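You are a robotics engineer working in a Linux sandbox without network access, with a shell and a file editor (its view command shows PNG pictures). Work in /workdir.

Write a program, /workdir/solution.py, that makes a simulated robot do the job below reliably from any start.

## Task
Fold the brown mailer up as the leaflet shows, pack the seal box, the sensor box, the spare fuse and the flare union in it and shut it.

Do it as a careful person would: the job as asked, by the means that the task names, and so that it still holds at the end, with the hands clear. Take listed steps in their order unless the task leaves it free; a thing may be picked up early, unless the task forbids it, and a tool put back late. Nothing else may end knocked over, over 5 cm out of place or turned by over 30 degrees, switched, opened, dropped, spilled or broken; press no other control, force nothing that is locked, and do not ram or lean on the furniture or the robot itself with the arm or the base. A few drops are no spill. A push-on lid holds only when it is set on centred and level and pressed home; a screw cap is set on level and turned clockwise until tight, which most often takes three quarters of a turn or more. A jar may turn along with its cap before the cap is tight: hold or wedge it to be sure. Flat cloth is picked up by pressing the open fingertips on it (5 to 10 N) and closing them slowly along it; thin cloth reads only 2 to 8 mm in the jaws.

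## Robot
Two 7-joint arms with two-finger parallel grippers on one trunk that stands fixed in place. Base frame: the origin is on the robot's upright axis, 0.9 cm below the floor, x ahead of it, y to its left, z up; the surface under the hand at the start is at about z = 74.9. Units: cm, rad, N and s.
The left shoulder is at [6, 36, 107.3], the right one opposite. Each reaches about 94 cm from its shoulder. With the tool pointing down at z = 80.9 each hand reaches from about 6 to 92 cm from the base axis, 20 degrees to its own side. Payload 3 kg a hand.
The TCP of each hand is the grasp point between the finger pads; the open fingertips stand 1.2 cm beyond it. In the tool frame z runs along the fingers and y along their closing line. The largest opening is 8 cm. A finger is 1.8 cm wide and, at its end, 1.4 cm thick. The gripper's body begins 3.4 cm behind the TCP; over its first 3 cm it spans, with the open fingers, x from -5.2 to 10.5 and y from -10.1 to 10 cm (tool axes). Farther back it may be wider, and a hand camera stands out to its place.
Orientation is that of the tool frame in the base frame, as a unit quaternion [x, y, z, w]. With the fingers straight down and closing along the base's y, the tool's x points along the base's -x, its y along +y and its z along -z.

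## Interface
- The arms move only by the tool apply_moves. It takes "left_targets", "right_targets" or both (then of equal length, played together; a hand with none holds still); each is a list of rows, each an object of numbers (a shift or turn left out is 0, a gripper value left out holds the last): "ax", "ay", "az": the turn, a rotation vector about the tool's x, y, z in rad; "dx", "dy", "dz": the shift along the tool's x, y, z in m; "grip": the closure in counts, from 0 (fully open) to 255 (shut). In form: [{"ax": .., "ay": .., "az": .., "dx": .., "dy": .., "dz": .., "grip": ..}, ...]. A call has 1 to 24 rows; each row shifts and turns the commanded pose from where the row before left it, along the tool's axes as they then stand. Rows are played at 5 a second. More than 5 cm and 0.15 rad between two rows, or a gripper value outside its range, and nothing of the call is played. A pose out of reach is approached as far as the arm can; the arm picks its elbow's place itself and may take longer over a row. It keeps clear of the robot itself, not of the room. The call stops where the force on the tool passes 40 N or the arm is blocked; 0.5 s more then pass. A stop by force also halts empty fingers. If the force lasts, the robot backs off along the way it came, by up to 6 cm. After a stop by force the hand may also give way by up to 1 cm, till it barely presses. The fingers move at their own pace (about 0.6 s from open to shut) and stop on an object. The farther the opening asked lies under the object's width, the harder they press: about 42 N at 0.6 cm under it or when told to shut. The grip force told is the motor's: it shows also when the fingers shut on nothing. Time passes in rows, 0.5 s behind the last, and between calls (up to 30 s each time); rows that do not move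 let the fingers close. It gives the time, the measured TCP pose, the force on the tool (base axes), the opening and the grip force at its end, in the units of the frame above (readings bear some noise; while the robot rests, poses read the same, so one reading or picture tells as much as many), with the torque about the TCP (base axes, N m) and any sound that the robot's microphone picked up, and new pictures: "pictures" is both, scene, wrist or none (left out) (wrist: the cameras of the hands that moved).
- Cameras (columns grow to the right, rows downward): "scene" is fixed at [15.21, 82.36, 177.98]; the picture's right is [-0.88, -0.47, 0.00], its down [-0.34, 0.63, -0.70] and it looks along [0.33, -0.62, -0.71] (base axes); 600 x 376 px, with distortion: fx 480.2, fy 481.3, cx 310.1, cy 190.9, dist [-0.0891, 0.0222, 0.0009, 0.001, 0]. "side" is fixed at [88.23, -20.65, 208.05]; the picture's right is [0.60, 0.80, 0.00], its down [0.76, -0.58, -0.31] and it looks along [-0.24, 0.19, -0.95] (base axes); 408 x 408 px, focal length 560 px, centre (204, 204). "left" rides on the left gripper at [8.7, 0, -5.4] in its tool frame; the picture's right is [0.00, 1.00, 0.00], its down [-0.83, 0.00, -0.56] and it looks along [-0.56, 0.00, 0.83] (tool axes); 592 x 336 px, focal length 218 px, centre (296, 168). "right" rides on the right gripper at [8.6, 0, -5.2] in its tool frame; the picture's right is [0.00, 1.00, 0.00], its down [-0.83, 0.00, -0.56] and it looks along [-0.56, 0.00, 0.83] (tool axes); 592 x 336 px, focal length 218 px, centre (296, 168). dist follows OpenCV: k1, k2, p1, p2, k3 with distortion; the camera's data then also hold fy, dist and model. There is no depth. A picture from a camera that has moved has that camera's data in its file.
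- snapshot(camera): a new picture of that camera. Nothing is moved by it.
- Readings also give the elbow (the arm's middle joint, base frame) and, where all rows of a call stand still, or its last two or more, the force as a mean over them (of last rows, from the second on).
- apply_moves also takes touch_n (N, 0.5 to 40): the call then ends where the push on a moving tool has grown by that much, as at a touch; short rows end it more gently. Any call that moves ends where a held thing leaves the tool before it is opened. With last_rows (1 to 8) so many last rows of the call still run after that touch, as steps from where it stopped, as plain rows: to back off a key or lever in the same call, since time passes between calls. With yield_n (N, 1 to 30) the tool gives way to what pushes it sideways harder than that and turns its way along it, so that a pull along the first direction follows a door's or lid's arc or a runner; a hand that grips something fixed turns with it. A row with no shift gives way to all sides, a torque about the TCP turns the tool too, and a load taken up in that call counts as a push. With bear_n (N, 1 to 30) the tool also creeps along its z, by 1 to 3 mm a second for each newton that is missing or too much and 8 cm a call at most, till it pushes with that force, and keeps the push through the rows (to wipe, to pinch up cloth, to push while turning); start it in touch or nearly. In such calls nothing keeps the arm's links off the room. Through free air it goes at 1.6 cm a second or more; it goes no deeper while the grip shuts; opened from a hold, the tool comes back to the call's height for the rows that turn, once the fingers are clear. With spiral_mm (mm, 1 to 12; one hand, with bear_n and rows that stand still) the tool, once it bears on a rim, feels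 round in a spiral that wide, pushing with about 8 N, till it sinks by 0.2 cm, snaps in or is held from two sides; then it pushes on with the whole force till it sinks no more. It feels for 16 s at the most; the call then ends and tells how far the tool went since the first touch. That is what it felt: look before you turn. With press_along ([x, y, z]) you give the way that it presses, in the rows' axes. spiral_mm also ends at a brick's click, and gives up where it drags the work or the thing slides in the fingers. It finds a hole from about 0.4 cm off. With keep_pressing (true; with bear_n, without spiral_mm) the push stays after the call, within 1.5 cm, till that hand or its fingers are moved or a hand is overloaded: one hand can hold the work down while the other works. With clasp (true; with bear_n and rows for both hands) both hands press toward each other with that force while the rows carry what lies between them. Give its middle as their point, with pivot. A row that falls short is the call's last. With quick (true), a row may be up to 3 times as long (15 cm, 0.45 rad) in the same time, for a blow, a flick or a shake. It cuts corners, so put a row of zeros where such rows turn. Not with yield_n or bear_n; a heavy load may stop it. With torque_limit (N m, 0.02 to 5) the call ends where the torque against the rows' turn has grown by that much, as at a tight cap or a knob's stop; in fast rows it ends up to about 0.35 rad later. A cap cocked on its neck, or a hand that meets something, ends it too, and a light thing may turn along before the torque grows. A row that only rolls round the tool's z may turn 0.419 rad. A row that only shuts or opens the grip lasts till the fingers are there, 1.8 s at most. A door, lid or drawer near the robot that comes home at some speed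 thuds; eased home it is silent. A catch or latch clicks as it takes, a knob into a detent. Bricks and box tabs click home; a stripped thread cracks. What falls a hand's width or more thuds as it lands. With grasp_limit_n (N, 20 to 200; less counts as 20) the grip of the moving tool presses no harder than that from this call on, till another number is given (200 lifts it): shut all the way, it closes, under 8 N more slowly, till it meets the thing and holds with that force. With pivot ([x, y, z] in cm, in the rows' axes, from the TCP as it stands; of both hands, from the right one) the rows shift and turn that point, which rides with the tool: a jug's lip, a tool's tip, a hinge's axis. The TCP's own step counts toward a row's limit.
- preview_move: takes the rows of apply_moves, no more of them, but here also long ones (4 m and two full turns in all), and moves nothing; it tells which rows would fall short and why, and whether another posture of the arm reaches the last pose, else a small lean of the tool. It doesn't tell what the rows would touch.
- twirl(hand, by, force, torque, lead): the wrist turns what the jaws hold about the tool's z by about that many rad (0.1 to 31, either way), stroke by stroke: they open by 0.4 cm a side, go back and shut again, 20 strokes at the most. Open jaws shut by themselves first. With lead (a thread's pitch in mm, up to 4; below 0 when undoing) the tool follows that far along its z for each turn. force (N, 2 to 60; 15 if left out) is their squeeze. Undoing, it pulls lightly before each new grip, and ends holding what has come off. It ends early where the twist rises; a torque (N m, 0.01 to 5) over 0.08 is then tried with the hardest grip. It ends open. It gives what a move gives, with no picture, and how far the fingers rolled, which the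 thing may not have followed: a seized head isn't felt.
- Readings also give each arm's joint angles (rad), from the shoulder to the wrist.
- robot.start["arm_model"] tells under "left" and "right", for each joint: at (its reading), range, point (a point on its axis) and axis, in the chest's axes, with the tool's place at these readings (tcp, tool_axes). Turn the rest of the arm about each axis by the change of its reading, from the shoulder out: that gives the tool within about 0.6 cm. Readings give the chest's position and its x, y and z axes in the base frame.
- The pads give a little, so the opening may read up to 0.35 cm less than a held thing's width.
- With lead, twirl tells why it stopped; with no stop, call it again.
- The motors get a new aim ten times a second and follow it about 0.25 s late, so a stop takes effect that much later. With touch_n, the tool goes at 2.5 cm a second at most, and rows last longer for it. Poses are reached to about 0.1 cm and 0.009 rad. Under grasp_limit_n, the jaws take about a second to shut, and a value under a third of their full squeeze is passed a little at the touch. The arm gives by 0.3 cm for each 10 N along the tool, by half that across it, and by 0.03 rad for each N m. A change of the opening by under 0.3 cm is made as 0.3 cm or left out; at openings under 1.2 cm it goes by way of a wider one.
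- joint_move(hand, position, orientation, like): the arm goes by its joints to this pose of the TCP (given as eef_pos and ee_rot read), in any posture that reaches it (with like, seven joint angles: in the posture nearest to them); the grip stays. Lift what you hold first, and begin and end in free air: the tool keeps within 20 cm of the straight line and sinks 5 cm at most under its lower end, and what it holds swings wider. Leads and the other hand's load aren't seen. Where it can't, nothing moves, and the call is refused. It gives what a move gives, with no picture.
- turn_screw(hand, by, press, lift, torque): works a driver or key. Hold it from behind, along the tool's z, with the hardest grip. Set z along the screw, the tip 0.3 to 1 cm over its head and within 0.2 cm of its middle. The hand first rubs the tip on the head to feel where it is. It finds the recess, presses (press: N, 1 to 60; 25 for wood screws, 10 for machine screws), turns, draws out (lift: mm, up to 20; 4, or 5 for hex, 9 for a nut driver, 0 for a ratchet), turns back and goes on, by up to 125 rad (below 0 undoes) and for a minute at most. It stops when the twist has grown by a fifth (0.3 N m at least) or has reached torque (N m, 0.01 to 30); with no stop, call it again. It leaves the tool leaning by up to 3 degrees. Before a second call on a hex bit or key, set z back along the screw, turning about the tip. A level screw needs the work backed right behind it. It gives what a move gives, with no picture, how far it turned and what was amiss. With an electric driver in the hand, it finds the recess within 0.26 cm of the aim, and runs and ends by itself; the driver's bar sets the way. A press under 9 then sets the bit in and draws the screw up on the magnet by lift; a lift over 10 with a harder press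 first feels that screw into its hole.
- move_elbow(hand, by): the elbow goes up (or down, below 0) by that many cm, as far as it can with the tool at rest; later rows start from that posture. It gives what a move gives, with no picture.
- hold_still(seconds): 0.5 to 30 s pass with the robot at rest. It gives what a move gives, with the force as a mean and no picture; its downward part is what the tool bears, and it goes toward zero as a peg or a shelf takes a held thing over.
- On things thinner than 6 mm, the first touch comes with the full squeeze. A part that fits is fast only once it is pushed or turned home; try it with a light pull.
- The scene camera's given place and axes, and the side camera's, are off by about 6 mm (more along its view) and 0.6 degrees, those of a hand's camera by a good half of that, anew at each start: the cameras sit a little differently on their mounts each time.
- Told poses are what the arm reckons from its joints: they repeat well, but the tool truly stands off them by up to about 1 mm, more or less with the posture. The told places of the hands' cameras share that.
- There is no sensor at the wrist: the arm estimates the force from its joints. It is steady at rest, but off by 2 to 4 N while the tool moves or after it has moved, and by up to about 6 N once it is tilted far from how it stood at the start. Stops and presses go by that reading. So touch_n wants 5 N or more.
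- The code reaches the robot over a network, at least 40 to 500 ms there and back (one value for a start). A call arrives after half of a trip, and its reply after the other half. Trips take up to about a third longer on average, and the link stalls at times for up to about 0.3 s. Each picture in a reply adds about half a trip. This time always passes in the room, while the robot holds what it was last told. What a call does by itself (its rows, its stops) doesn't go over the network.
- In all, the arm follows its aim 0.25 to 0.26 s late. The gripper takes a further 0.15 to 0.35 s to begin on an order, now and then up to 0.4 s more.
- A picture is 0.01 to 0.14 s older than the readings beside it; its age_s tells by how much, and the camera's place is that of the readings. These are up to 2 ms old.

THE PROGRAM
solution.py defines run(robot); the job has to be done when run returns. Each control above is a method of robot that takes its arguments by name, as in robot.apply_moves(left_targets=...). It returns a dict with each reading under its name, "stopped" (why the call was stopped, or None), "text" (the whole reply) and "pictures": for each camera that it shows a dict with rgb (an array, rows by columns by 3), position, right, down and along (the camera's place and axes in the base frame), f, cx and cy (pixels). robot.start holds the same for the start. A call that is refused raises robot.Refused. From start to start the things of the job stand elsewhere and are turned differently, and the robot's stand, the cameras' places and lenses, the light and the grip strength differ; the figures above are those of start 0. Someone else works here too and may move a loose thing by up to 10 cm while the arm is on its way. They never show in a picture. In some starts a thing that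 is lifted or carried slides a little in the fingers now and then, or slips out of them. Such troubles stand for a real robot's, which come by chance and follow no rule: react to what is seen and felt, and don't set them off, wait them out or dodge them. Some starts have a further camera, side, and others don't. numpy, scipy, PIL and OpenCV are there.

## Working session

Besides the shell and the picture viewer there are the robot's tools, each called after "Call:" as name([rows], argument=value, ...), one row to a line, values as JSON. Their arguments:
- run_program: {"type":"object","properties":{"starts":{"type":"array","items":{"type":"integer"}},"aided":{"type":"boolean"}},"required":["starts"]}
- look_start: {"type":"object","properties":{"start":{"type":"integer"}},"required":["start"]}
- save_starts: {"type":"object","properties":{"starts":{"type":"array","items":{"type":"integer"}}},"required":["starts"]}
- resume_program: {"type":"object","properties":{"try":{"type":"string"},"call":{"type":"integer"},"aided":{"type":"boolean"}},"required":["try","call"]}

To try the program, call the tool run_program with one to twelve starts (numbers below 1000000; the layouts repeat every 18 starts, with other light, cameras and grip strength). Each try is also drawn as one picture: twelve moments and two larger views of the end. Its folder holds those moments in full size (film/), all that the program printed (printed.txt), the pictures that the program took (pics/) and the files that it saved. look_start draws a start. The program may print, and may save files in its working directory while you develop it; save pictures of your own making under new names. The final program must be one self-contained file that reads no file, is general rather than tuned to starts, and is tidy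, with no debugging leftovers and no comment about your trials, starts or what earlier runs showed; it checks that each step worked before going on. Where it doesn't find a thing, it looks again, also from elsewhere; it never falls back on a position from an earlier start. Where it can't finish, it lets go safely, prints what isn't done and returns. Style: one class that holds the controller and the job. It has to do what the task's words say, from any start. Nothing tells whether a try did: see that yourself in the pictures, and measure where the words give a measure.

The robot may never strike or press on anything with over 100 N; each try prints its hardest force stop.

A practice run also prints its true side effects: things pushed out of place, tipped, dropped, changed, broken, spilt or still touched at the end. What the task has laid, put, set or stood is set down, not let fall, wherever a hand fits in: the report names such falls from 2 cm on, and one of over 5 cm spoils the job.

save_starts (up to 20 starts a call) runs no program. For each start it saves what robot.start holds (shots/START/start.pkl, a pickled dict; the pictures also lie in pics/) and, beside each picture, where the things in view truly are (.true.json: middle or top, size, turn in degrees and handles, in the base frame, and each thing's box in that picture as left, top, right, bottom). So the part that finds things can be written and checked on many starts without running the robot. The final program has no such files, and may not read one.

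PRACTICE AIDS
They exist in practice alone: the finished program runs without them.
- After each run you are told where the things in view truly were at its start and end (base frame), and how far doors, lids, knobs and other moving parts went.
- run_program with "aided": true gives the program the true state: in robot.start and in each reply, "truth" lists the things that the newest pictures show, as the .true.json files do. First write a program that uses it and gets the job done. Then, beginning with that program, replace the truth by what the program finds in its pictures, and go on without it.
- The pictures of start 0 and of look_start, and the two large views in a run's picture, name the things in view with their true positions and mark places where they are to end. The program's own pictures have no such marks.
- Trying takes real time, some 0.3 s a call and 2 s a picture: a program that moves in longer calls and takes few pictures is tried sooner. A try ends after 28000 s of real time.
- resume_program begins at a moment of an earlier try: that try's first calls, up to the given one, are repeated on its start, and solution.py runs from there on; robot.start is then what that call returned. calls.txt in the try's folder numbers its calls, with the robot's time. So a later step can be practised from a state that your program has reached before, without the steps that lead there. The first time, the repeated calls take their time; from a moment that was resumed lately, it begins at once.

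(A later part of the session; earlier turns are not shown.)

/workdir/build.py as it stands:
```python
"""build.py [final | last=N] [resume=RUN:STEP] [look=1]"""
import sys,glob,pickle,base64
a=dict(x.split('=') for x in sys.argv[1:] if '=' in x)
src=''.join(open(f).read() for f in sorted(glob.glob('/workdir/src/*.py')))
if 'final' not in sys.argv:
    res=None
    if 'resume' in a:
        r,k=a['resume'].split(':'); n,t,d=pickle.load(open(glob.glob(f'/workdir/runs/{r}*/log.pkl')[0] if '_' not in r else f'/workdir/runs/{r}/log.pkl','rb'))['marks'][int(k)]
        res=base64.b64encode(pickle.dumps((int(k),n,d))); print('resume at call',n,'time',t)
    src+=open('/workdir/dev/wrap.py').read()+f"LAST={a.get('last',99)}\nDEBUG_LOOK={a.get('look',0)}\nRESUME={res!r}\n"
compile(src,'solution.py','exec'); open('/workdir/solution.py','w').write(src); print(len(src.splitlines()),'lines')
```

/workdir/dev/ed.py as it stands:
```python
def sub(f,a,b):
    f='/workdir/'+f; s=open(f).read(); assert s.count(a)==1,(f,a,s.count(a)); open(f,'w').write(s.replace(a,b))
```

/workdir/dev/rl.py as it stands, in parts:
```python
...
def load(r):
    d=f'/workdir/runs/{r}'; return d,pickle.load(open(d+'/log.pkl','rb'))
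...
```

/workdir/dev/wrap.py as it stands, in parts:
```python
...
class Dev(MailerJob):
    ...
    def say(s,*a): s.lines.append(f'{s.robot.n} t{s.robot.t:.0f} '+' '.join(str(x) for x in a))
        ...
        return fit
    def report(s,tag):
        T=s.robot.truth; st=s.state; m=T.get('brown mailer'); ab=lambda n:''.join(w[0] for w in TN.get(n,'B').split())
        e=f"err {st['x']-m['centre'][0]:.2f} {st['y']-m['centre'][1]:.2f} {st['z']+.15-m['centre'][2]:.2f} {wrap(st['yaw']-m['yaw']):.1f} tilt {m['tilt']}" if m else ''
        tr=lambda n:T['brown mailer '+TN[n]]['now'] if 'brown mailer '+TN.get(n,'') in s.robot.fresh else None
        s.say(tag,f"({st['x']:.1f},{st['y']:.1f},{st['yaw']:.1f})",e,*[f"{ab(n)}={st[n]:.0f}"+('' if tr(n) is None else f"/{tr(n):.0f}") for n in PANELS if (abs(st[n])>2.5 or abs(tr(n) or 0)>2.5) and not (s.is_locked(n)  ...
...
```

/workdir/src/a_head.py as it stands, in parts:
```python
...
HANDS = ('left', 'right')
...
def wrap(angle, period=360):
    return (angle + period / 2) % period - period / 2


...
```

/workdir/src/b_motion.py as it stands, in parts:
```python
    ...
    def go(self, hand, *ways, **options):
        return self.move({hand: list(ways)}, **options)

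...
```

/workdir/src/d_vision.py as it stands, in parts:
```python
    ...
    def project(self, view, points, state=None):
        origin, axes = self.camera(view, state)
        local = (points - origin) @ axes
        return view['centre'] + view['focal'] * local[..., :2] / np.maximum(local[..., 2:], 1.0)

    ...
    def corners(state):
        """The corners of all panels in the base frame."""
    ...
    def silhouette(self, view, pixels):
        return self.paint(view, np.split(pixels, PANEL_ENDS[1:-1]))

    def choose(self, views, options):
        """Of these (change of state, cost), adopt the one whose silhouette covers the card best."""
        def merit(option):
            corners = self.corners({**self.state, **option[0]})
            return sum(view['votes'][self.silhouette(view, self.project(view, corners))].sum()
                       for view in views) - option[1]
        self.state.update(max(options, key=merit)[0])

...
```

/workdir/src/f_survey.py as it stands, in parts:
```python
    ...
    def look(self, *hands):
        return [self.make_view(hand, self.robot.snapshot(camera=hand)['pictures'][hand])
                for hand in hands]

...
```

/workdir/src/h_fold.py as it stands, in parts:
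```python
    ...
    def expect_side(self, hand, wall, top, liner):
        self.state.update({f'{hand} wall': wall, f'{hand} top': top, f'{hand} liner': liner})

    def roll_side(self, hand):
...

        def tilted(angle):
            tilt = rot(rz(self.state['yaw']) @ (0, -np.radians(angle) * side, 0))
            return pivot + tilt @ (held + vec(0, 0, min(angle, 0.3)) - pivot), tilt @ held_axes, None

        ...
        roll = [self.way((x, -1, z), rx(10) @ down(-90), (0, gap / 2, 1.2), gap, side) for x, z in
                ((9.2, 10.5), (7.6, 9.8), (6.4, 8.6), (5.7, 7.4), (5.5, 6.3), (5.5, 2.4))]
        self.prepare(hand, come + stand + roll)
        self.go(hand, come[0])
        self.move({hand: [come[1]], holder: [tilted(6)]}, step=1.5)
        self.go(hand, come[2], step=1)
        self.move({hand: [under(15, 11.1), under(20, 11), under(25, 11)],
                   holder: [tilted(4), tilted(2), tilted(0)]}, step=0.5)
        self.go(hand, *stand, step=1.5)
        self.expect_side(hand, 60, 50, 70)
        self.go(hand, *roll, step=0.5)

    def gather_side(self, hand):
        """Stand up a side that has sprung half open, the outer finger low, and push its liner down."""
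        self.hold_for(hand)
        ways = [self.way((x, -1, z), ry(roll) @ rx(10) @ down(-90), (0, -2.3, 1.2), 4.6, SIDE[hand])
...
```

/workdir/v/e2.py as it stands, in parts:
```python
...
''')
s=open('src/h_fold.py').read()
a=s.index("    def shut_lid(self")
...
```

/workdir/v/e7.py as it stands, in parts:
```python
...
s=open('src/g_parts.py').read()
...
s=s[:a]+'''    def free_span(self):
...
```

```bash
cd /workdir && cp -r src v/src_048 && python - <<'E'
import sys; sys.path.insert(0,'dev')
from ed import sub
sub('src/h_fold.py',"""        self.go(hand, *stand, step=1.5)
        self.expect_side(hand, 60, 50, 70)
""","""        self.go(hand, *stand, step=1.5)
        self.expect_side(hand, 0, 0, 0)
        self.choose(self.look(*HANDS), [({f'{hand} wall': angle}, 0) for angle in (0, 90)])
        if self.state[f'{hand} wall'] < 45:
            raise RuntimeError('the side flap has not come up')
        self.expect_side(hand, 60, 50, 70)
""")
sub('dev/wrap.py',"""    def report(s,tag):""","""    def choose(s,views,options):
        if len(options)==2: s.say('  merits',[[int(v['votes'][s.silhouette(v,s.project(v,s.corners({**s.state,**o[0]})))].sum()) for o in options] for v in views])
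        return super().choose(views,options)
    def report(s,tag):""")
E
python build.py resume=048_start213:11 last=12 look=1
```

```text
resume at call 207 time 443.7
1595 lines
```

Call:
resume_program(try="048_start213", call=207, aided=true)

```text
start 213: the program ran to its end; ended at 579 s after 64 calls; force stops 0; side effects: kit mailer front is still touched; picture: runs/049_start213/film.png
truly, at the start (base frame, cm): brown mailer middle [55.8, 0.0, 73.3], turned -130.0 degrees; seal box middle [56.6, 26.6, 74.0], turned 91.0 degrees; brown mailer inside top [56.1, -0.2, 73.5], turned -130.0 degrees; sensor box middle [76.9, 28.3, 74.0], turned 139.0 degrees; spare fuse middle [46.3, -31.1, 74.4], turned -119.0 degrees; flare union middle [67.2, -38.1, 74.2], turned -117.0 degrees; brown mailer right lid wing middle [62.0, -19.3, 73.3], turned to 0.0 degrees (shut 90.0, open 0.0); brown mailer right back ear middle [54.6, -14.6, 73.3], turned to 0.0 degrees (shut 90.0, open 0.0); brown mailer lid middle [68.9, -10.9, 73.3], turned to -0.0 degrees (shut 90.0, open 0.0); brown mailer back wall middle [62.4, -5.5, 73.3], turned to -0.0 degrees (shut 90.0, open 0.0); brown mailer right outer wall middle [47.6, -9.8, 73.3], turned to -0.0 degrees (shut 90.0, open 0.0); brown mailer right wall top middle [45.5, -12.3, 73.3], turned to 0.0 degrees (shut 90.0, open 0.0); brown mailer tuck flap middle [75.1, -16.1, 73.3], turned to -0.0 degrees (shut 90.0, open 0.0); brown mailer right inner wall middle [43.4, -14.7, 73.3], turned to 0.0 degrees (shut 90.0, open 0.0); brown mailer left inner wall middle [68.3, 14.8, 73.3], turned to 0.0 degrees (shut 90.0, open 0.0); brown mailer left wall top middle [66.2, 12.4, 73.3], turned to 0.0 degrees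 (shut 90.0, open 0.0)
truly, at the end (base frame, cm): brown mailer middle [54.9, -0.9, 73.3], turned -90.0 degrees; seal box middle [57.2, 42.6, 74.0], turned -180.0 degrees; brown mailer inside top [55.3, -0.9, 73.5], turned -90.0 degrees; sensor box middle [66.0, 34.8, 74.0], turned -180.0 degrees; spare fuse middle [49.8, -37.5, 74.4], turned 180.0 degrees; flare union middle [67.2, -38.1, 74.2], turned -117.0 degrees; brown mailer left front ear middle [51.7, 8.6, 76.1], turned to 89.5 degrees (shut 90.0, open 0.0); brown mailer left inner wall middle [54.8, 8.3, 76.3], turned to 90.9 degrees (shut 90.0, open 0.0); brown mailer left wall top middle [54.8, 8.6, 79.2], turned to 88.4 degrees (shut 90.0, open 0.0); brown mailer front wall middle [49.2, -0.9, 76.2], turned to 90.1 degrees (shut 90.0, open 0.0); brown mailer left outer wall middle [54.8, 9.0, 76.3], turned to 89.5 degrees (shut 90.0, open 0.0); brown mailer left back ear middle [57.9, 8.7, 76.1], turned to 89.5 degrees (shut 90.0, open 0.0); brown mailer back wall middle [60.5, -0.8, 76.3], turned to 90.6 degrees (shut 90.0, open 0.0); brown mailer left lid wing middle [60.2, 10.0, 84.8], turned to -0.0 degrees (shut 90.0, open 0.0); brown mailer lid middle [60.3, -0.8, 84.7], turned to 1.0 degrees (shut 90.0, open 0.0); brown mailer right front ear middle [51.8, -10.4, 76.1], turned to 89.5 degrees (shut 90.0, open 0.0)
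truly, parts that move: brown mailer right lid wing turns from 90 (shut) to 0 (open) degrees: 0 at the start, 0 to 0.2 on the way, 0.1 at the end; brown mailer right back ear turns from 90 (shut) to 0 (open) degrees: 0 at the start, -51.1 to 150.1 on the way, 89.5 at the end; brown mailer lid turns from 90 (shut) to 0 (open) degrees: -0 at the start, -5.6 to 11.1 on the way, 1 at the end; brown mailer back wall turns from 90 (shut) to 0 (open) degrees: -0 at the start, -0 to 153.9 on the way, 90.6 at the end; brown mailer right outer wall turns from 90 (shut) to 0 (open) degrees: -0 at the start, -0 to 90.5 on the way, 89.5 at the end; brown mailer right wall top turns from 90 (shut) to 0 (open) degrees: 0 at the start, -0.1 to 99.1 on the way, 88.4 at the end; brown mailer tuck flap turns from 90 (shut) to 0 (open) degrees: -0 at the start, -0 to 3.4 on the way, 1.4 at the end; brown mailer right inner wall turns from 90 (shut) to 0 (open) degrees: 0 at the start, 0 to 110.1 on the way, 90.9 at the end
```

```bash
cd /workdir && cut -c1-220 runs/049_start213/log.txt; python - <<'E'
import sys; sys.path.insert(0,'dev')
from rl import *
d,L=load('049_start213')
ims=[]
for lk in L['looks']:
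    if lk['stack'][-1:]==['roll_side']:
        j,v=look('049_start213',lk['n']); ims.append(v['rgb'][...,::-1])
rows=[np.hstack(ims[i:i+2]) for i in range(0,len(ims),2)]
cv2.imwrite('v/t.png',np.vstack(rows))
E
```

```text
207 t444 == step 11 lock the left side
208 t444 fit 0.99 (54.9,-0.8,-90.2) err -0.14 -0.01 -0.01 -0.2 tilt 0 fw=88/90 bw=83/85 lfe=91/91 lbe=89 rfe=91/90 rbe=89/89
208 t444   hold_front right 7 -90 Fmax 0 0
212 t453   right_back_wall left Fmax 2 9
221 t470   merits [[30884, 48080], [88211, 88211]]
223 t476   roll_side left Fmax 6 9
234 t507   lock_side left Fmax 23 14 heard: click, click
236 t508 fit 0.99 (54.9,-0.9,-89.9) err -0.07 -0.12 -0.01 0.1 tilt 0 rfe=91/90 rbe=89/89
236 t508 == step 12 lock the right side
237 t508 fit 1.00 (54.9,-0.9,-89.7) err -0.12 -0.14 -0.01 0.3 tilt 0 rfe=91/90 rbe=89/89
244 t522   confirm 0.83 0.1
248 t526 fit 0.99 (54.7,-0.8,-89.7) err -0.08 0.05 -0.01 0.3 tilt 0 rfe=91/90 rbe=89
248 t526   hold_front left 7 -90 Fmax 4 2
256 t540   merits [[47211, 47211], [31478, 49468]]
258 t547   roll_side right Fmax 7 4
269 t577   lock_side right Fmax 15 25 heard: click, click
271 t579 fit 0.99 (54.8,-0.8,-89.6) err -0.15 0.13 -0.01 0.4 tilt 0
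271 t579 real 307 cpu 1
```

View /workdir/v/t.png

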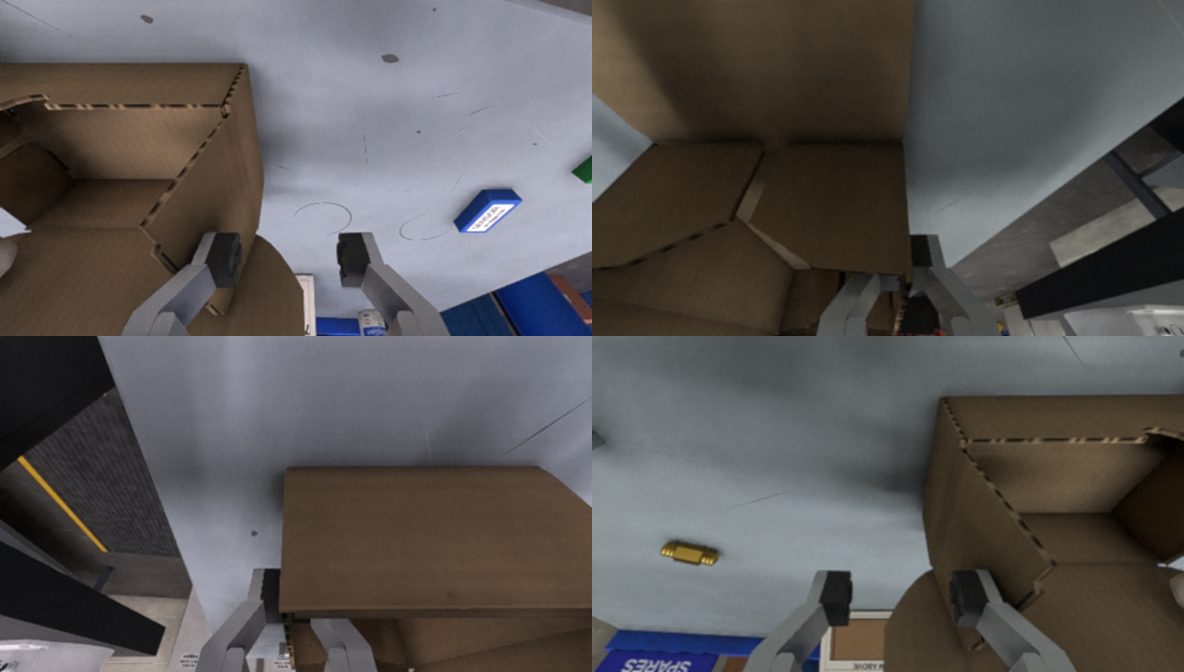

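```bash
cd /workdir && python - <<'E'
import sys; sys.path.insert(0,'dev')
from ed import sub
sub('src/h_fold.py',"self.choose(self.look(*HANDS), [({f'{hand} wall'","self.choose(self.look(hand), [({f'{hand} wall'")
E
python build.py resume=048_start213:11 last=11 look=1 && python - <<'E'
s=open('/workdir/solution.py').read()
s=s.replace("""        def tilted(angle):
""","""        def tilted(angle):
            if self.robot.n < 222: angle = 0
""",1)
open('/workdir/solution.py','w').write(s)
E
```

```text
resume at call 207 time 443.7
1595 lines
```

Call:
resume_program(try="048_start213", call=207, aided=true)

```text
start 213: the program ran to its end; ended at 561 s after 60 calls; force stops 0; side effects: kit mailer front is still touched; picture: runs/050_start213/film.png
truly, at the start (base frame, cm): brown mailer middle [55.8, 0.0, 73.3], turned -130.0 degrees; seal box middle [56.6, 26.6, 74.0], turned 91.0 degrees; brown mailer inside top [56.1, -0.2, 73.5], turned -130.0 degrees; sensor box middle [76.9, 28.3, 74.0], turned 139.0 degrees; spare fuse middle [46.3, -31.1, 74.4], turned -119.0 degrees; flare union middle [67.2, -38.1, 74.2], turned -117.0 degrees; brown mailer right lid wing middle [62.0, -19.3, 73.3], turned to 0.0 degrees (shut 90.0, open 0.0); brown mailer right back ear middle [54.6, -14.6, 73.3], turned to 0.0 degrees (shut 90.0, open 0.0); brown mailer lid middle [68.9, -10.9, 73.3], turned to -0.0 degrees (shut 90.0, open 0.0); brown mailer back wall middle [62.4, -5.5, 73.3], turned to -0.0 degrees (shut 90.0, open 0.0); brown mailer right outer wall middle [47.6, -9.8, 73.3], turned to -0.0 degrees (shut 90.0, open 0.0); brown mailer right wall top middle [45.5, -12.3, 73.3], turned to 0.0 degrees (shut 90.0, open 0.0);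 brown mailer tuck flap middle [75.1, -16.1, 73.3], turned to -0.0 degrees (shut 90.0, open 0.0); brown mailer right inner wall middle [43.4, -14.7, 73.3], turned to 0.0 degrees (shut 90.0, open 0.0); brown mailer left inner wall middle [68.3, 14.8, 73.3], turned to 0.0 degrees (shut 90.0, open 0.0); brown mailer left wall top middle [66.2, 12.4, 73.3], turned to 0.0 degrees (shut 90.0, open 0.0)
truly, at the end (base frame, cm): brown mailer middle [54.9, -0.7, 73.3], turned -90.0 degrees; seal box middle [57.2, 42.6, 74.0], turned -180.0 degrees; brown mailer inside top [55.3, -0.7, 73.5], turned -90.0 degrees; sensor box middle [66.0, 34.8, 74.0], turned -180.0 degrees; spare fuse middle [49.8, -37.5, 74.4], turned 180.0 degrees; flare union middle [67.2, -38.1, 74.2], turned -117.0 degrees; brown mailer right front ear middle [51.8, -10.2, 76.1], turned to 89.6 degrees (shut 90.0, open 0.0); brown mailer front wall middle [49.3, -0.7, 76.2], turned to 90.1 degrees (shut 90.0, open 0.0); brown mailer right back ear middle [58.1, -10.2, 76.1], turned to 89.1 degrees (shut 90.0, open 0.0); brown mailer right outer wall middle [55.0, -13.5, 73.4], turned to 0.8 degrees (shut 90.0, open 0.0); brown mailer back wall middle [60.5, -0.7, 76.3], turned to 90.9 degrees (shut 90.0, open 0.0); brown mailer right lid wing middle [60.3, -11.5, 84.8], turned to 0.1 degrees (shut 90.0, open 0.0); brown mailer lid middle [60.3, -0.7, 84.7], turned to 1.2 degrees (shut 90.0, open 0.0); brown mailer right inner wall middle [55.0, -20.0, 73.6], turned to 1.0 degrees (shut 90.0, open 0.0); brown mailer left front ear middle [51.7, 8.8, 76.1], turned to 89.5 degrees (shut 90.0, open 0.0); brown mailer left inner wall middle [54.9, 8.4, 76.3], turned to 90.9 degrees (shut 90.0, open 0.0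)
truly, parts that move: brown mailer right lid wing turns from 90 (shut) to 0 (open) degrees: 0 at the start, 0 to 0.1 on the way, 0.1 at the end; brown mailer right back ear turns from 90 (shut) to 0 (open) degrees: 0 at the start, 0 to 89.2 on the way, 89.1 at the end; brown mailer lid turns from 90 (shut) to 0 (open) degrees: -0 at the start, -0 to 4.3 on the way, 1.2 at the end; brown mailer back wall turns from 90 (shut) to 0 (open) degrees: -0 at the start, -0 to 92.3 on the way, 90.9 at the end; brown mailer right outer wall turns from 90 (shut) to 0 (open) degrees: -0 at the start, -0 to 3.3 on the way, 0.8 at the end; brown mailer right wall top turns from 90 (shut) to 0 (open) degrees: 0 at the start, -0.1 to 0 on the way, -0.1 at the end; brown mailer tuck flap turns from 90 (shut) to 0 (open) degrees: -0 at the start, -0 to 3 on the way, 1.5 at the end; brown mailer right inner wall turns from 90 (shut) to 0 (open) degrees: 0 at the start, 0 to 1 on the way, 1 at the end
While trying to lock the left side: the side flap has not come up
```

```bash
cd /workdir && cut -c1-220 runs/050_start213/log.txt; cat runs/050_start213/printed.txt
```

```text
207 t444 == step 11 lock the left side
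208 t444 fit 0.99 (54.9,-0.8,-90.1) err -0.13 -0.01 -0.01 -0.1 tilt 0 fw=88/90 bw=83/85 lfe=91/91 lbe=89/91 rfe=91/90 rbe=89/89
208 t444   hold_front right 7 -90 Fmax 0 0
212 t453   right_back_wall left Fmax 2 9
220 t470   merits [[65181, 49140]]
220 t470   roll_side left Fmax 2 9
220 t470   lock_side left Fmax 2 9
220 t470 !! RuntimeError: the side flap has not come up ['<lambda>:1486', 'lock_side:1292', 'roll_side:1261']
222 t470 at failure (54.9,-0.8,-90.1) err -0.13 -0.01 -0.01 -0.1 tilt 0 fw=88/90 bw=83/92 lfe=91/91 lbe=89/91 rfe=91/90 rbe=89/89
232 t485 fit 0.98 (54.9,-0.7,-89.6) err -0.06 0.08 -0.01 0.4 tilt 0 fw=89 bw=91 lfe=92/91 lbe=90 rfe=92/90 rbe=90/89
236 t491   confirm 0.86 0.13
240 t495 fit 0.99 (54.8,-0.8,-90.0) err -0.08 -0.08 -0.01 0.0 tilt 0 fw=89/90 bw=90/92 lfe=92/91 lbe=90/91 rfe=92/90 rbe=90/89
240 t495   hold_front right 7 -90 Fmax 2 5
244 t505   right_back_wall left Fmax 3 6
252 t522   merits [[31824, 49201]]
254 t529   roll_side left Fmax 4 6
265 t559   lock_side left Fmax 22 13 heard: click, click
267 t561 fit 0.99 (54.8,-0.8,-89.7) err -0.06 -0.12 -0.01 0.3 tilt 0 rfe=92/90 rbe=90/89
267 t561 real 253 cpu 2
While trying to lock the left side: the side flap has not come up
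```

```bash
cd /workdir && python build.py final && cp solution.py v/final_051.py && grep -n "open(\|pickle\|truth\|import " solution.py; awk 'length>120' solution.py | wc -l
```

```text
1513 lines
7:import itertools
8:import re
10:import cv2
11:import numpy as np
12:from scipy.optimize import least_squares
13:from scipy.spatial.transform import Rotation
0
```

Call:
run_program(starts=[300,301,302,303,304,305,306,307,308,309,310,311])

```text
start 300: the program ran to its end; ended at 969 s after 490 calls; force stops 0; side effects: none; picture: runs/051_start300/film.png
truly, at the start (base frame, cm): brown mailer middle [59.4, 4.0, 73.4], turned 40.0 degrees; seal box middle [38.7, 41.5, 74.2], turned -63.0 degrees; brown mailer inside top [59.1, 4.3, 73.5], turned 40.0 degrees; sensor box middle [56.6, 41.2, 74.2], turned 93.0 degrees; spare fuse middle [40.4, -27.5, 74.4], turned 117.0 degrees; flare union middle [62.9, -18.3, 74.2], turned 102.0 degrees; brown mailer tuck flap middle [43.4, 23.4, 73.4], turned to -0.0 degrees (shut 90.0, open 0.0); brown mailer right lid wing middle [56.9, 24.1, 73.4], turned to 0.0 degrees (shut 90.0, open 0.0); brown mailer lid middle [48.5, 17.2, 73.4], turned to -0.0 degrees (shut 90.0, open 0.0); brown mailer left lid wing middle [40.1, 10.3, 73.4], turned to 0.0 degrees (shut 90.0, open 0.0); brown mailer back wall middle [53.9, 10.7, 73.4], turned to -0.0 degrees (shut 90.0, open 0.0); brown mailer right back ear middle [63.2, 18.2, 73.4], turned to 0.0 degrees (shut 90.0, open 0.0); brown mailer left front ear middle [55.5, -10.1, 73.4], turned to -0.0 degrees (shut 90.0, open 0.0); brown mailer left back ear middle [44.7, 2.9, 73.4], turned to 0.0 degrees (shut 90.0, open 0.0); brown mailer left wall top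 middle [47.0, -6.2, 73.4], turned to 0.0 degrees (shut 90.0, open 0.0); brown mailer left outer wall middle [49.5, -4.1, 73.4], turned to -0.0 degrees (shut 90.0, open 0.0)
truly, at the end (base frame, cm): brown mailer middle [54.6, 0.6, 73.4], turned -91.0 degrees; brown mailer inside top [55.0, 0.6, 73.5], turned -91.0 degrees; sensor box middle [54.9, -2.0, 74.5], turned 179.0 degrees; spare fuse middle [55.3, 2.0, 74.7], turned 179.0 degrees; flare union middle [55.2, -5.6, 74.5], turned 179.0 degrees; brown mailer left wall top middle [54.7, 10.1, 79.3], turned to 88.0 degrees (shut 90.0, open 0.0); brown mailer right wall top middle [54.4, -9.0, 79.3], turned to 89.5 degrees (shut 90.0, open 0.0); brown mailer left outer wall middle [54.7, 10.4, 76.4], turned to 89.5 degrees (shut 90.0, open 0.0); brown mailer right outer wall middle [54.4, -9.3, 76.4], turned to 89.5 degrees (shut 90.0, open 0.0); brown mailer left lid wing middle [54.8, 9.0, 76.9], turned to 95.9 degrees (shut 90.0, open 0.0); brown mailer left front ear middle [51.5, 10.1, 76.2], turned to 89.5 degrees (shut 90.0, open 0.0); brown mailer left inner wall middle [54.7, 9.7, 76.4], turned to 91.3 degrees (shut 90.0, open 0.0); brown mailer right lid wing middle [54.5, -8.0, 76.9], turned to 94.8 degrees (shut 90.0, open 0.0); brown mailer right inner wall middle [54.4, -8.6, 76.4], turned to 89.8 degrees (shut 90.0, open 0.0); brown mailer right front ear middle [51.2, -8.9, 76.2], turned to 89.5 degrees (shut 90.0, open 0.0); brown mailer left back ear middle [57.8, 10.0, 76.2], turned to 89.5 degrees (shut 90.0, open 0.0)
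truly, parts that move: brown mailer tuck flap turns from 90 (shut) to 0 (open) degrees: -0 at the start, -2.6 to 107.1 on the way, 88.2 at the end; brown mailer right lid wing turns from 90 (shut) to 0 (open) degrees: 0 at the start, 0 to 172 on the way, 94.8 at the end; brown mailer lid turns from 90 (shut) to 0 (open) degrees: -0 at the start, -39.8 to 91.3 on the way, 91.3 at the end; brown mailer left lid wing turns from 90 (shut) to 0 (open) degrees: 0 at the start, 0 to 172 on the way, 95.9 at the end; brown mailer back wall turns from 90 (shut) to 0 (open) degrees: -0 at the start, -0 to 154.6 on the way, 91.1 at the end; brown mailer right back ear turns from 90 (shut) to 0 (open) degrees: 0 at the start, -53.7 to 152.9 on the way, 89.5 at the end; brown mailer left front ear turns from 90 (shut) to 0 (open) degrees: -0 at the start, -62.9 to 151.3 on the way, 89.5 at the end; brown mailer left back ear turns from 90 (shut) to 0 (open) degrees: 0 at the start, -53.7 to 152.9 on the way, 89.5 at the end
While trying to pack the parts: the sensor box is not in the fingers
The mailer is folded, packed and shut.

start 301: the program ran to its end; ended at 1019 s after 483 calls; force stops 1, the hardest at 40 N; side effects: none; picture: runs/051_start301/film.png
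truly, at the start (base frame, cm): brown mailer middle [58.5, 11.3, 73.8], turned 62.0 degrees; seal box middle [57.6, 36.4, 74.4], turned -107.0 degrees; brown mailer inside top [58.2, 11.5, 73.9], turned 62.0 degrees; sensor box middle [39.4, 39.3, 74.5], turned 120.0 degrees; spare fuse middle [44.2, -9.9, 74.8], turned 155.0 degrees; flare union middle [62.7, -12.3, 74.6], turned -22.0 degrees; brown mailer left inner wall middle [49.5, -5.8, 73.8], turned to 0.0 degrees (shut 90.0, open 0.0); brown mailer left wall top middle [51.0, -2.9, 73.8], turned to 0.0 degrees (shut 90.0, open 0.0); brown mailer left outer wall middle [52.5, 0.0, 73.8], turned to -0.0 degrees (shut 90.0, open 0.0); brown mailer left front ear middle [60.4, -3.2, 73.8], turned to -0.0 degrees (shut 90.0, open 0.0); brown mailer right lid wing middle [48.4, 28.9, 73.8], turned to 0.0 degrees (shut 90.0, open 0.0); brown mailer left back ear middle [45.4, 4.7, 73.8], turned to 0.0 degrees (shut 90.0, open 0.0); brown mailer right back ear middle [56.6, 25.9, 73.8], turned to 0.0 degrees (shut 90.0, open 0.0); brown mailer right inner wall middle [67.5, 28.4, 73.8], turned to 0.0 degrees (shut 90.0, open 0.0); brown mailer right wall top middle [66.0, 25.5, 73.8], turned to 0.0 degrees (shut 90.0, open 0.0); brown mailer right outer wall middle [64.5, 22.6, 73.8], turned to -0.0 degrees (shut 90.0, open 0.0)
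truly, at the end (base frame, cm): brown mailer middle [54.6, 2.2, 73.8], turned -90.0 degrees; seal box middle [55.3, 7.6, 74.7], turned -180.0 degrees; brown mailer inside top [55.0, 2.2, 73.9], turned -90.0 degrees; sensor box middle [55.2, -0.4, 74.8], turned -179.0 degrees; spare fuse middle [54.6, 3.7, 75.1], turned -180.0 degrees; brown mailer left wall top middle [54.6, 11.7, 79.7], turned to 88.3 degrees (shut 90.0, open 0.0); brown mailer right wall top middle [54.6, -7.3, 79.7], turned to 88.2 degrees (shut 90.0, open 0.0); brown mailer left outer wall middle [54.6, 12.0, 76.7], turned to 89.5 degrees (shut 90.0, open 0.0); brown mailer left lid wing middle [54.7, 10.6, 77.3], turned to 96.4 degrees (shut 90.0, open 0.0); brown mailer left inner wall middle [54.6, 11.3, 76.8], turned to 91.0 degrees (shut 90.0, open 0.0); brown mailer left front ear middle [51.5, 11.7, 76.6], turned to 89.5 degrees (shut 90.0, open 0.0); brown mailer left back ear middle [57.7, 11.7, 76.5], turned to 89.5 degrees (shut 90.0, open 0.0); brown mailer right outer wall middle [54.6, -7.7, 76.7], turned to 89.5 degrees (shut 90.0, open 0.0); brown mailer right lid wing middle [54.6, -6.3, 77.3], turned to 95.8 degrees (shut 90.0, open 0.0); brown mailer right inner wall middle [54.6, -7.0, 76.8], turned to 91.1 degrees (shut 90.0, open 0.0); brown mailer right front ear middle [51.4, -7.3, 76.6], turned to 89.5 degrees (shut 90.0, open 0.0)
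truly, parts that move: brown mailer left inner wall turns from 90 (shut) to 0 (open) degrees: 0 at the start, 0 to 110.3 on the way, 91 at the end; brown mailer left wall top turns from 90 (shut) to 0 (open) degrees: 0 at the start, -0.2 to 99.1 on the way, 88.3 at the end; brown mailer left outer wall turns from 90 (shut) to 0 (open) degrees: -0 at the start, -0.1 to 90.5 on the way, 89.5 at the end; brown mailer left front ear turns from 90 (shut) to 0 (open) degrees: -0 at the start, -63.2 to 151.7 on the way, 89.5 at the end; brown mailer right lid wing turns from 90 (shut) to 0 (open) degrees: 0 at the start, 0 to 172 on the way, 95.8 at the end; brown mailer left back ear turns from 90 (shut) to 0 (open) degrees: 0 at the start, -52 to 150.4 on the way, 89.5 at the end; brown mailer right back ear turns from 90 (shut) to 0 (open) degrees: 0 at the start, -52 to 153.9 on the way, 89.5 at the end; brown mailer right inner wall turns from 90 (shut) to 0 (open) degrees: 0 at the start, 0 to 109.9 on the way, 91.1 at the end
The mailer is folded, packed and shut.

start 302: the program ran to its end; ended at 926 s after 458 calls; force stops 0; side effects: none; picture: runs/051_start302/film.png
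truly, at the start (base frame, cm): brown mailer middle [67.0, -4.6, 75.1], turned -21.0 degrees; seal box middle [61.7, 34.0, 75.9], turned -10.0 degrees; brown mailer inside top [67.1, -4.3, 75.2], turned -21.0 degrees; sensor box middle [76.8, 30.2, 75.8], turned 28.0 degrees; spare fuse middle [66.8, -31.6, 76.1], turned -37.0 degrees; flare union middle [53.6, -28.2, 75.8], turned 49.0 degrees; brown mailer left lid wing middle [62.8, 15.2, 75.1], turned to 0.0 degrees (shut 90.0, open 0.0); brown mailer left back ear middle [58.7, 7.5, 75.1], turned to 0.0 degrees (shut 90.0, open 0.0); brown mailer front wall middle [64.0, -12.7, 75.1], turned to 0.0 degrees (shut 90.0, open 0.0); brown mailer left front ear middle [52.8, -8.4, 75.1], turned to -0.0 degrees (shut 90.0, open 0.0); brown mailer lid middle [73.0, 11.3, 75.1], turned to -0.0 degrees (shut 90.0, open 0.0); brown mailer left inner wall middle [48.9, 2.1, 75.1], turned to 0.0 degrees (shut 90.0, open 0.0); brown mailer left wall top middle [51.9, 1.0, 75.1], turned to 0.0 degrees (shut 90.0, open 0.0); brown mailer left outer wall middle [55.0, -0.2, 75.1], turned to -0.0 degrees (shut 90.0, open 0.0); brown mailer tuck flap middle [75.8, 18.9, 75.1], turned to -0.0 degrees (shut 90.0, open 0.0); brown mailer back wall middle [70.0, 3.4, 75.1], turned to -0.0 degrees (shut 90.0, open 0.0)
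truly, at the end (base frame, cm): brown mailer middle [54.6, -0.1, 75.1], turned -91.0 degrees; brown mailer inside top [55.0, -0.1, 75.2], turned -91.0 degrees; sensor box middle [55.0, -2.7, 76.1], turned -1.0 degrees; spare fuse middle [54.7, 1.3, 76.4], turned -1.0 degrees; flare union middle [54.8, -6.1, 76.1], turned -1.0 degrees; brown mailer right wall top middle [54.4, -9.6, 81.0], turned to 89.1 degrees (shut 90.0, open 0.0); brown mailer left wall top middle [54.8, 9.5, 81.0], turned to 88.0 degrees (shut 90.0, open 0.0); brown mailer right outer wall middle [54.4, -9.9, 78.0], turned to 89.5 degrees (shut 90.0, open 0.0); brown mailer left outer wall middle [54.8, 9.8, 78.0], turned to 89.5 degrees (shut 90.0, open 0.0); brown mailer right lid wing middle [54.5, -8.6, 78.6], turned to 94.8 degrees (shut 90.0, open 0.0); brown mailer right inner wall middle [54.4, -9.2, 78.1], turned to 90.2 degrees (shut 90.0, open 0.0); brown mailer left lid wing middle [54.8, 8.4, 78.6], turned to 95.9 degrees (shut 90.0, open 0.0); brown mailer right front ear middle [51.2, -9.5, 77.9], turned to 89.5 degrees (shut 90.0, open 0.0); brown mailer left inner wall middle [54.8, 9.1, 78.1], turned to 91.3 degrees (shut 90.0, open 0.0); brown mailer left front ear middle [51.6, 9.5, 77.9], turned to 89.5 degrees (shut 90.0, open 0.0); brown mailer right back ear middle [57.5, -9.6, 77.8], turned to 89.5 degrees (shut 90.0, open 0.0)
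truly, parts that move: brown mailer left lid wing turns from 90 (shut) to 0 (open) degrees: 0 at the start, 0 to 172 on the way, 95.9 at the end; brown mailer left back ear turns from 90 (shut) to 0 (open) degrees: 0 at the start, -51.3 to 152.1 on the way, 89.5 at the end; brown mailer front wall turns from 90 (shut) to 0 (open) degrees: 0 at the start, -0.1 to 157.2 on the way, 89.2 at the end; brown mailer left front ear turns from 90 (shut) to 0 (open) degrees: -0 at the start, -63.2 to 149.2 on the way, 89.5 at the end; brown mailer lid turns from 90 (shut) to 0 (open) degrees: -0 at the start, -40 to 91.3 on the way, 91.2 at the end; brown mailer left inner wall turns from 90 (shut) to 0 (open) degrees: 0 at the start, 0 to 110 on the way, 91.3 at the end; brown mailer left wall top turns from 90 (shut) to 0 (open) degrees: 0 at the start, -0.2 to 99.2 on the way, 88 at the end; brown mailer left outer wall turns from 90 (shut) to 0 (open) degrees: -0 at the start, -0 to 90.4 on the way, 89.5 at the end
While trying to clear the table: the fingers met something beside the seal box
The mailer is folded, packed and shut.

start 303: the program ran to its end; ended at 867 s after 435 calls; force stops 0; side effects: none; picture: runs/051_start303/film.png
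truly, at the start (base frame, cm): brown mailer middle [55.8, 0.0, 73.3], turned -130.0 degrees; seal box middle [56.6, 26.6, 74.0], turned 91.0 degrees; brown mailer inside top [56.1, -0.2, 73.5], turned -130.0 degrees; sensor box middle [76.9, 28.3, 74.0], turned 139.0 degrees; spare fuse middle [46.3, -31.1, 74.4], turned -119.0 degrees; flare union middle [67.2, -38.1, 74.2], turned -117.0 degrees; brown mailer right lid wing middle [62.0, -19.3, 73.3], turned to 0.0 degrees (shut 90.0, open 0.0); brown mailer right back ear middle [54.6, -14.6, 73.3], turned to 0.0 degrees (shut 90.0, open 0.0); brown mailer right inner wall middle [43.4, -14.7, 73.3], turned to 0.0 degrees (shut 90.0, open 0.0); brown mailer right wall top middle [45.5, -12.3, 73.3], turned to 0.0 degrees (shut 90.0, open 0.0); brown mailer left front ear middle [57.1, 14.7, 73.3], turned to -0.0 degrees (shut 90.0, open 0.0); brown mailer right outer wall middle [47.6, -9.8, 73.3], turned to -0.0 degrees (shut 90.0, open 0.0); brown mailer lid middle [68.9, -10.9, 73.3], turned to -0.0 degrees (shut 90.0, open 0.0); brown mailer front wall middle [49.3, 5.6, 73.3], turned to 0.0 degrees (shut 90.0, open 0.0); brown mailer tuck flap middle [75.1, -16.1, 73.3], turned to -0.0 degrees (shut 90.0, open 0.0); brown mailer back wall middle [62.4, -5.5, 73.3], turned to -0.0 degrees (shut 90.0, open 0.0)
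truly, at the end (base frame, cm): brown mailer middle [54.5, -0.7, 73.3], turned -88.0 degrees; seal box middle [55.0, 4.5, 74.3], turned -178.0 degrees; brown mailer inside top [54.9, -0.7, 73.5], turned -88.0 degrees; sensor box middle [55.2, -3.8, 74.3], turned -178.0 degrees; flare union middle [55.1, -7.1, 74.5], turned -175.0 degrees; brown mailer right wall top middle [54.8, -10.2, 79.2], turned to 88.3 degrees (shut 90.0, open 0.0); brown mailer left wall top middle [54.2, 8.8, 79.2], turned to 88.8 degrees (shut 90.0, open 0.0); brown mailer right outer wall middle [54.8, -10.5, 76.3], turned to 89.5 degrees (shut 90.0, open 0.0); brown mailer right lid wing middle [54.8, -9.2, 76.8], turned to 95.6 degrees (shut 90.0, open 0.0); brown mailer left outer wall middle [54.2, 9.2, 76.3], turned to 89.5 degrees (shut 90.0, open 0.0); brown mailer right front ear middle [51.6, -10.3, 76.2], turned to 89.5 degrees (shut 90.0, open 0.0); brown mailer right inner wall middle [54.8, -9.8, 76.3], turned to 91.0 degrees (shut 90.0, open 0.0); brown mailer left lid wing middle [54.3, 7.8, 76.8], turned to 95.8 degrees (shut 90.0, open 0.0); brown mailer left inner wall middle [54.2, 8.5, 76.3], turned to 90.5 degrees (shut 90.0, open 0.0); brown mailer left front ear middle [51.0, 8.7, 76.2], turned to 89.5 degrees (shut 90.0, open 0.0); brown mailer right back ear middle [57.9, -10.1, 76.1], turned to 89.5 degrees (shut 90.0, open 0.0)
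truly, parts that move: brown mailer right lid wing turns from 90 (shut) to 0 (open) degrees: 0 at the start, 0 to 172 on the way, 95.6 at the end; brown mailer right back ear turns from 90 (shut) to 0 (open) degrees: 0 at the start, -53.1 to 152.6 on the way, 89.5 at the end; brown mailer right inner wall turns from 90 (shut) to 0 (open) degrees: 0 at the start, -0.1 to 110.5 on the way, 91 at the end; brown mailer right wall top turns from 90 (shut) to 0 (open) degrees: 0 at the start, -0.1 to 99.1 on the way, 88.3 at the end; brown mailer left front ear turns from 90 (shut) to 0 (open) degrees: -0 at the start, -64.1 to 152.2 on the way, 89.5 at the end; brown mailer right outer wall turns from 90 (shut) to 0 (open) degrees: -0 at the start, -0 to 90.5 on the way, 89.5 at the end; brown mailer lid turns from 90 (shut) to 0 (open) degrees: -0 at the start, -39.9 to 91.3 on the way, 91.2 at the end; brown mailer front wall turns from 90 (shut) to 0 (open) degrees: 0 at the start, 0 to 157.5 on the way, 89.3 at the end
The mailer is folded, packed and shut.

start 304: the program ran to its end; ended at 878 s after 448 calls; force stops 0; side effects: none; picture: runs/051_start304/film.png
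truly, at the start (base frame, cm): brown mailer middle [57.0, 19.2, 73.7], turned -134.0 degrees; seal box middle [46.0, 37.6, 74.4], turned -149.0 degrees; brown mailer inside top [57.3, 19.0, 73.8], turned -134.0 degrees; sensor box middle [41.5, 49.0, 74.5], turned 46.0 degrees; spare fuse middle [79.2, -9.0, 74.7], turned 109.0 degrees; flare union middle [68.9, -9.9, 74.5], turned 175.0 degrees; brown mailer left front ear middle [59.3, 33.7, 73.7], turned to -0.0 degrees (shut 90.0, open 0.0); brown mailer front wall middle [50.8, 25.2, 73.7], turned to 0.0 degrees (shut 90.0, open 0.0); brown mailer left outer wall middle [65.9, 28.4, 73.7], turned to -0.0 degrees (shut 90.0, open 0.0); brown mailer left wall top middle [68.2, 30.8, 73.7], turned to 0.0 degrees (shut 90.0, open 0.0); brown mailer left inner wall middle [70.4, 33.1, 73.7], turned to 0.0 degrees (shut 90.0, open 0.0); brown mailer left back ear middle [71.4, 21.9, 73.7], turned to 0.0 degrees (shut 90.0, open 0.0); brown mailer right front ear middle [42.6, 16.5, 73.7], turned to -0.0 degrees (shut 90.0, open 0.0); brown mailer back wall middle [63.2, 13.2, 73.7], turned to -0.0 degrees (shut 90.0, open 0.0); brown mailer right outer wall middle [48.1, 10.0, 73.7], turned to -0.0 degrees (shut 90.0, open 0.0); brown mailer right wall top middle [45.8, 7.7, 73.7], turned to 0.0 degrees (shut 90.0, open 0.0)
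truly, at the end (base frame, cm): brown mailer middle [54.7, 4.0, 73.7], turned -90.0 degrees; seal box middle [53.9, 9.2, 74.7], turned -179.0 degrees; brown mailer inside top [55.1, 4.0, 73.8], turned -90.0 degrees; sensor box middle [55.0, 1.0, 74.8], turned 0.0 degrees; spare fuse middle [55.0, 4.9, 75.0], turned -179.0 degrees; flare union middle [55.3, -2.4, 74.8], turned -177.0 degrees; brown mailer left wall top middle [54.7, 13.5, 79.6], turned to 88.1 degrees (shut 90.0, open 0.0); brown mailer right wall top middle [54.7, -5.5, 79.6], turned to 88.4 degrees (shut 90.0, open 0.0); brown mailer left outer wall middle [54.7, 13.9, 76.6], turned to 89.5 degrees (shut 90.0, open 0.0); brown mailer left lid wing middle [54.8, 12.5, 77.2], turned to 95.5 degrees (shut 90.0, open 0.0); brown mailer left inner wall middle [54.7, 13.1, 76.7], turned to 91.2 degrees (shut 90.0, open 0.0); brown mailer left front ear middle [51.5, 13.5, 76.5], turned to 89.5 degrees (shut 90.0, open 0.0); brown mailer left back ear middle [57.8, 13.5, 76.4], turned to 89.5 degrees (shut 90.0, open 0.0); brown mailer right outer wall middle [54.7, -5.9, 76.6], turned to 89.5 degrees (shut 90.0, open 0.0); brown mailer right lid wing middle [54.8, -4.5, 77.2], turned to 95.5 degrees (shut 90.0, open 0.0); brown mailer right inner wall middle [54.7, -5.1, 76.7], turned to 90.9 degrees (shut 90.0, open 0.0)
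truly, parts that move: brown mailer left front ear turns from 90 (shut) to 0 (open) degrees: -0 at the start, -63.4 to 150.1 on the way, 89.5 at the end; brown mailer front wall turns from 90 (shut) to 0 (open) degrees: 0 at the start, 0 to 157.4 on the way, 89.3 at the end; brown mailer left outer wall turns from 90 (shut) to 0 (open) degrees: -0 at the start, -0 to 90.5 on the way, 89.5 at the end; brown mailer left wall top turns from 90 (shut) to 0 (open) degrees: 0 at the start, -0.3 to 94.8 on the way, 88.1 at the end; brown mailer left inner wall turns from 90 (shut) to 0 (open) degrees: 0 at the start, 0 to 110.7 on the way, 91.2 at the end; brown mailer left back ear turns from 90 (shut) to 0 (open) degrees: 0 at the start, -53.4 to 152.3 on the way, 89.5 at the end; brown mailer right front ear turns from 90 (shut) to 0 (open) degrees: -0 at the start, -67 to 149.7 on the way, 89.5 at the end; brown mailer back wall turns from 90 (shut) to 0 (open) degrees: -0 at the start, -0 to 154.5 on the way, 91.1 at the end
While trying to pack the parts: the seal box is not in the fingers
The mailer is folded, packed and shut.

start 305: the program ran to its end; ended at 1070 s after 449 calls; force stops 0; side effects: none; picture: runs/051_start305/film.png
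truly, at the start (base frame, cm): brown mailer middle [60.6, 22.9, 74.2], turned -161.0 degrees; seal box middle [54.7, 40.6, 75.1], turned -85.0 degrees; brown mailer inside top [60.7, 22.5, 74.4], turned -161.0 degrees; sensor box middle [62.7, 41.8, 75.0], turned 33.0 degrees; spare fuse middle [57.2, -11.4, 75.3], turned 165.0 degrees; flare union middle [80.9, 1.7, 75.1], turned -177.0 degrees; brown mailer tuck flap middle [68.6, -0.9, 74.2], turned to -0.0 degrees (shut 90.0, open 0.0); brown mailer lid middle [66.0, 6.7, 74.2], turned to -0.0 degrees (shut 90.0, open 0.0); brown mailer right lid wing middle [55.7, 3.2, 74.2], turned to 0.0 degrees (shut 90.0, open 0.0); brown mailer front wall middle [57.8, 31.0, 74.2], turned to 0.0 degrees (shut 90.0, open 0.0); brown mailer left lid wing middle [76.3, 10.1, 74.2], turned to 0.0 degrees (shut 90.0, open 0.0); brown mailer left front ear middle [69.2, 34.7, 74.2], turned to -0.0 degrees (shut 90.0, open 0.0); brown mailer right front ear middle [46.5, 27.1, 74.2], turned to -0.0 degrees (shut 90.0, open 0.0); brown mailer back wall middle [63.3, 14.7, 74.2], turned to -0.0 degrees (shut 90.0, open 0.0); brown mailer right back ear middle [51.9, 11.1, 74.2], turned to 0.0 degrees (shut 90.0, open 0.0); brown mailer left outer wall middle [72.7, 27.0, 74.2], turned to -0.0 degrees (shut 90.0, open 0.0)
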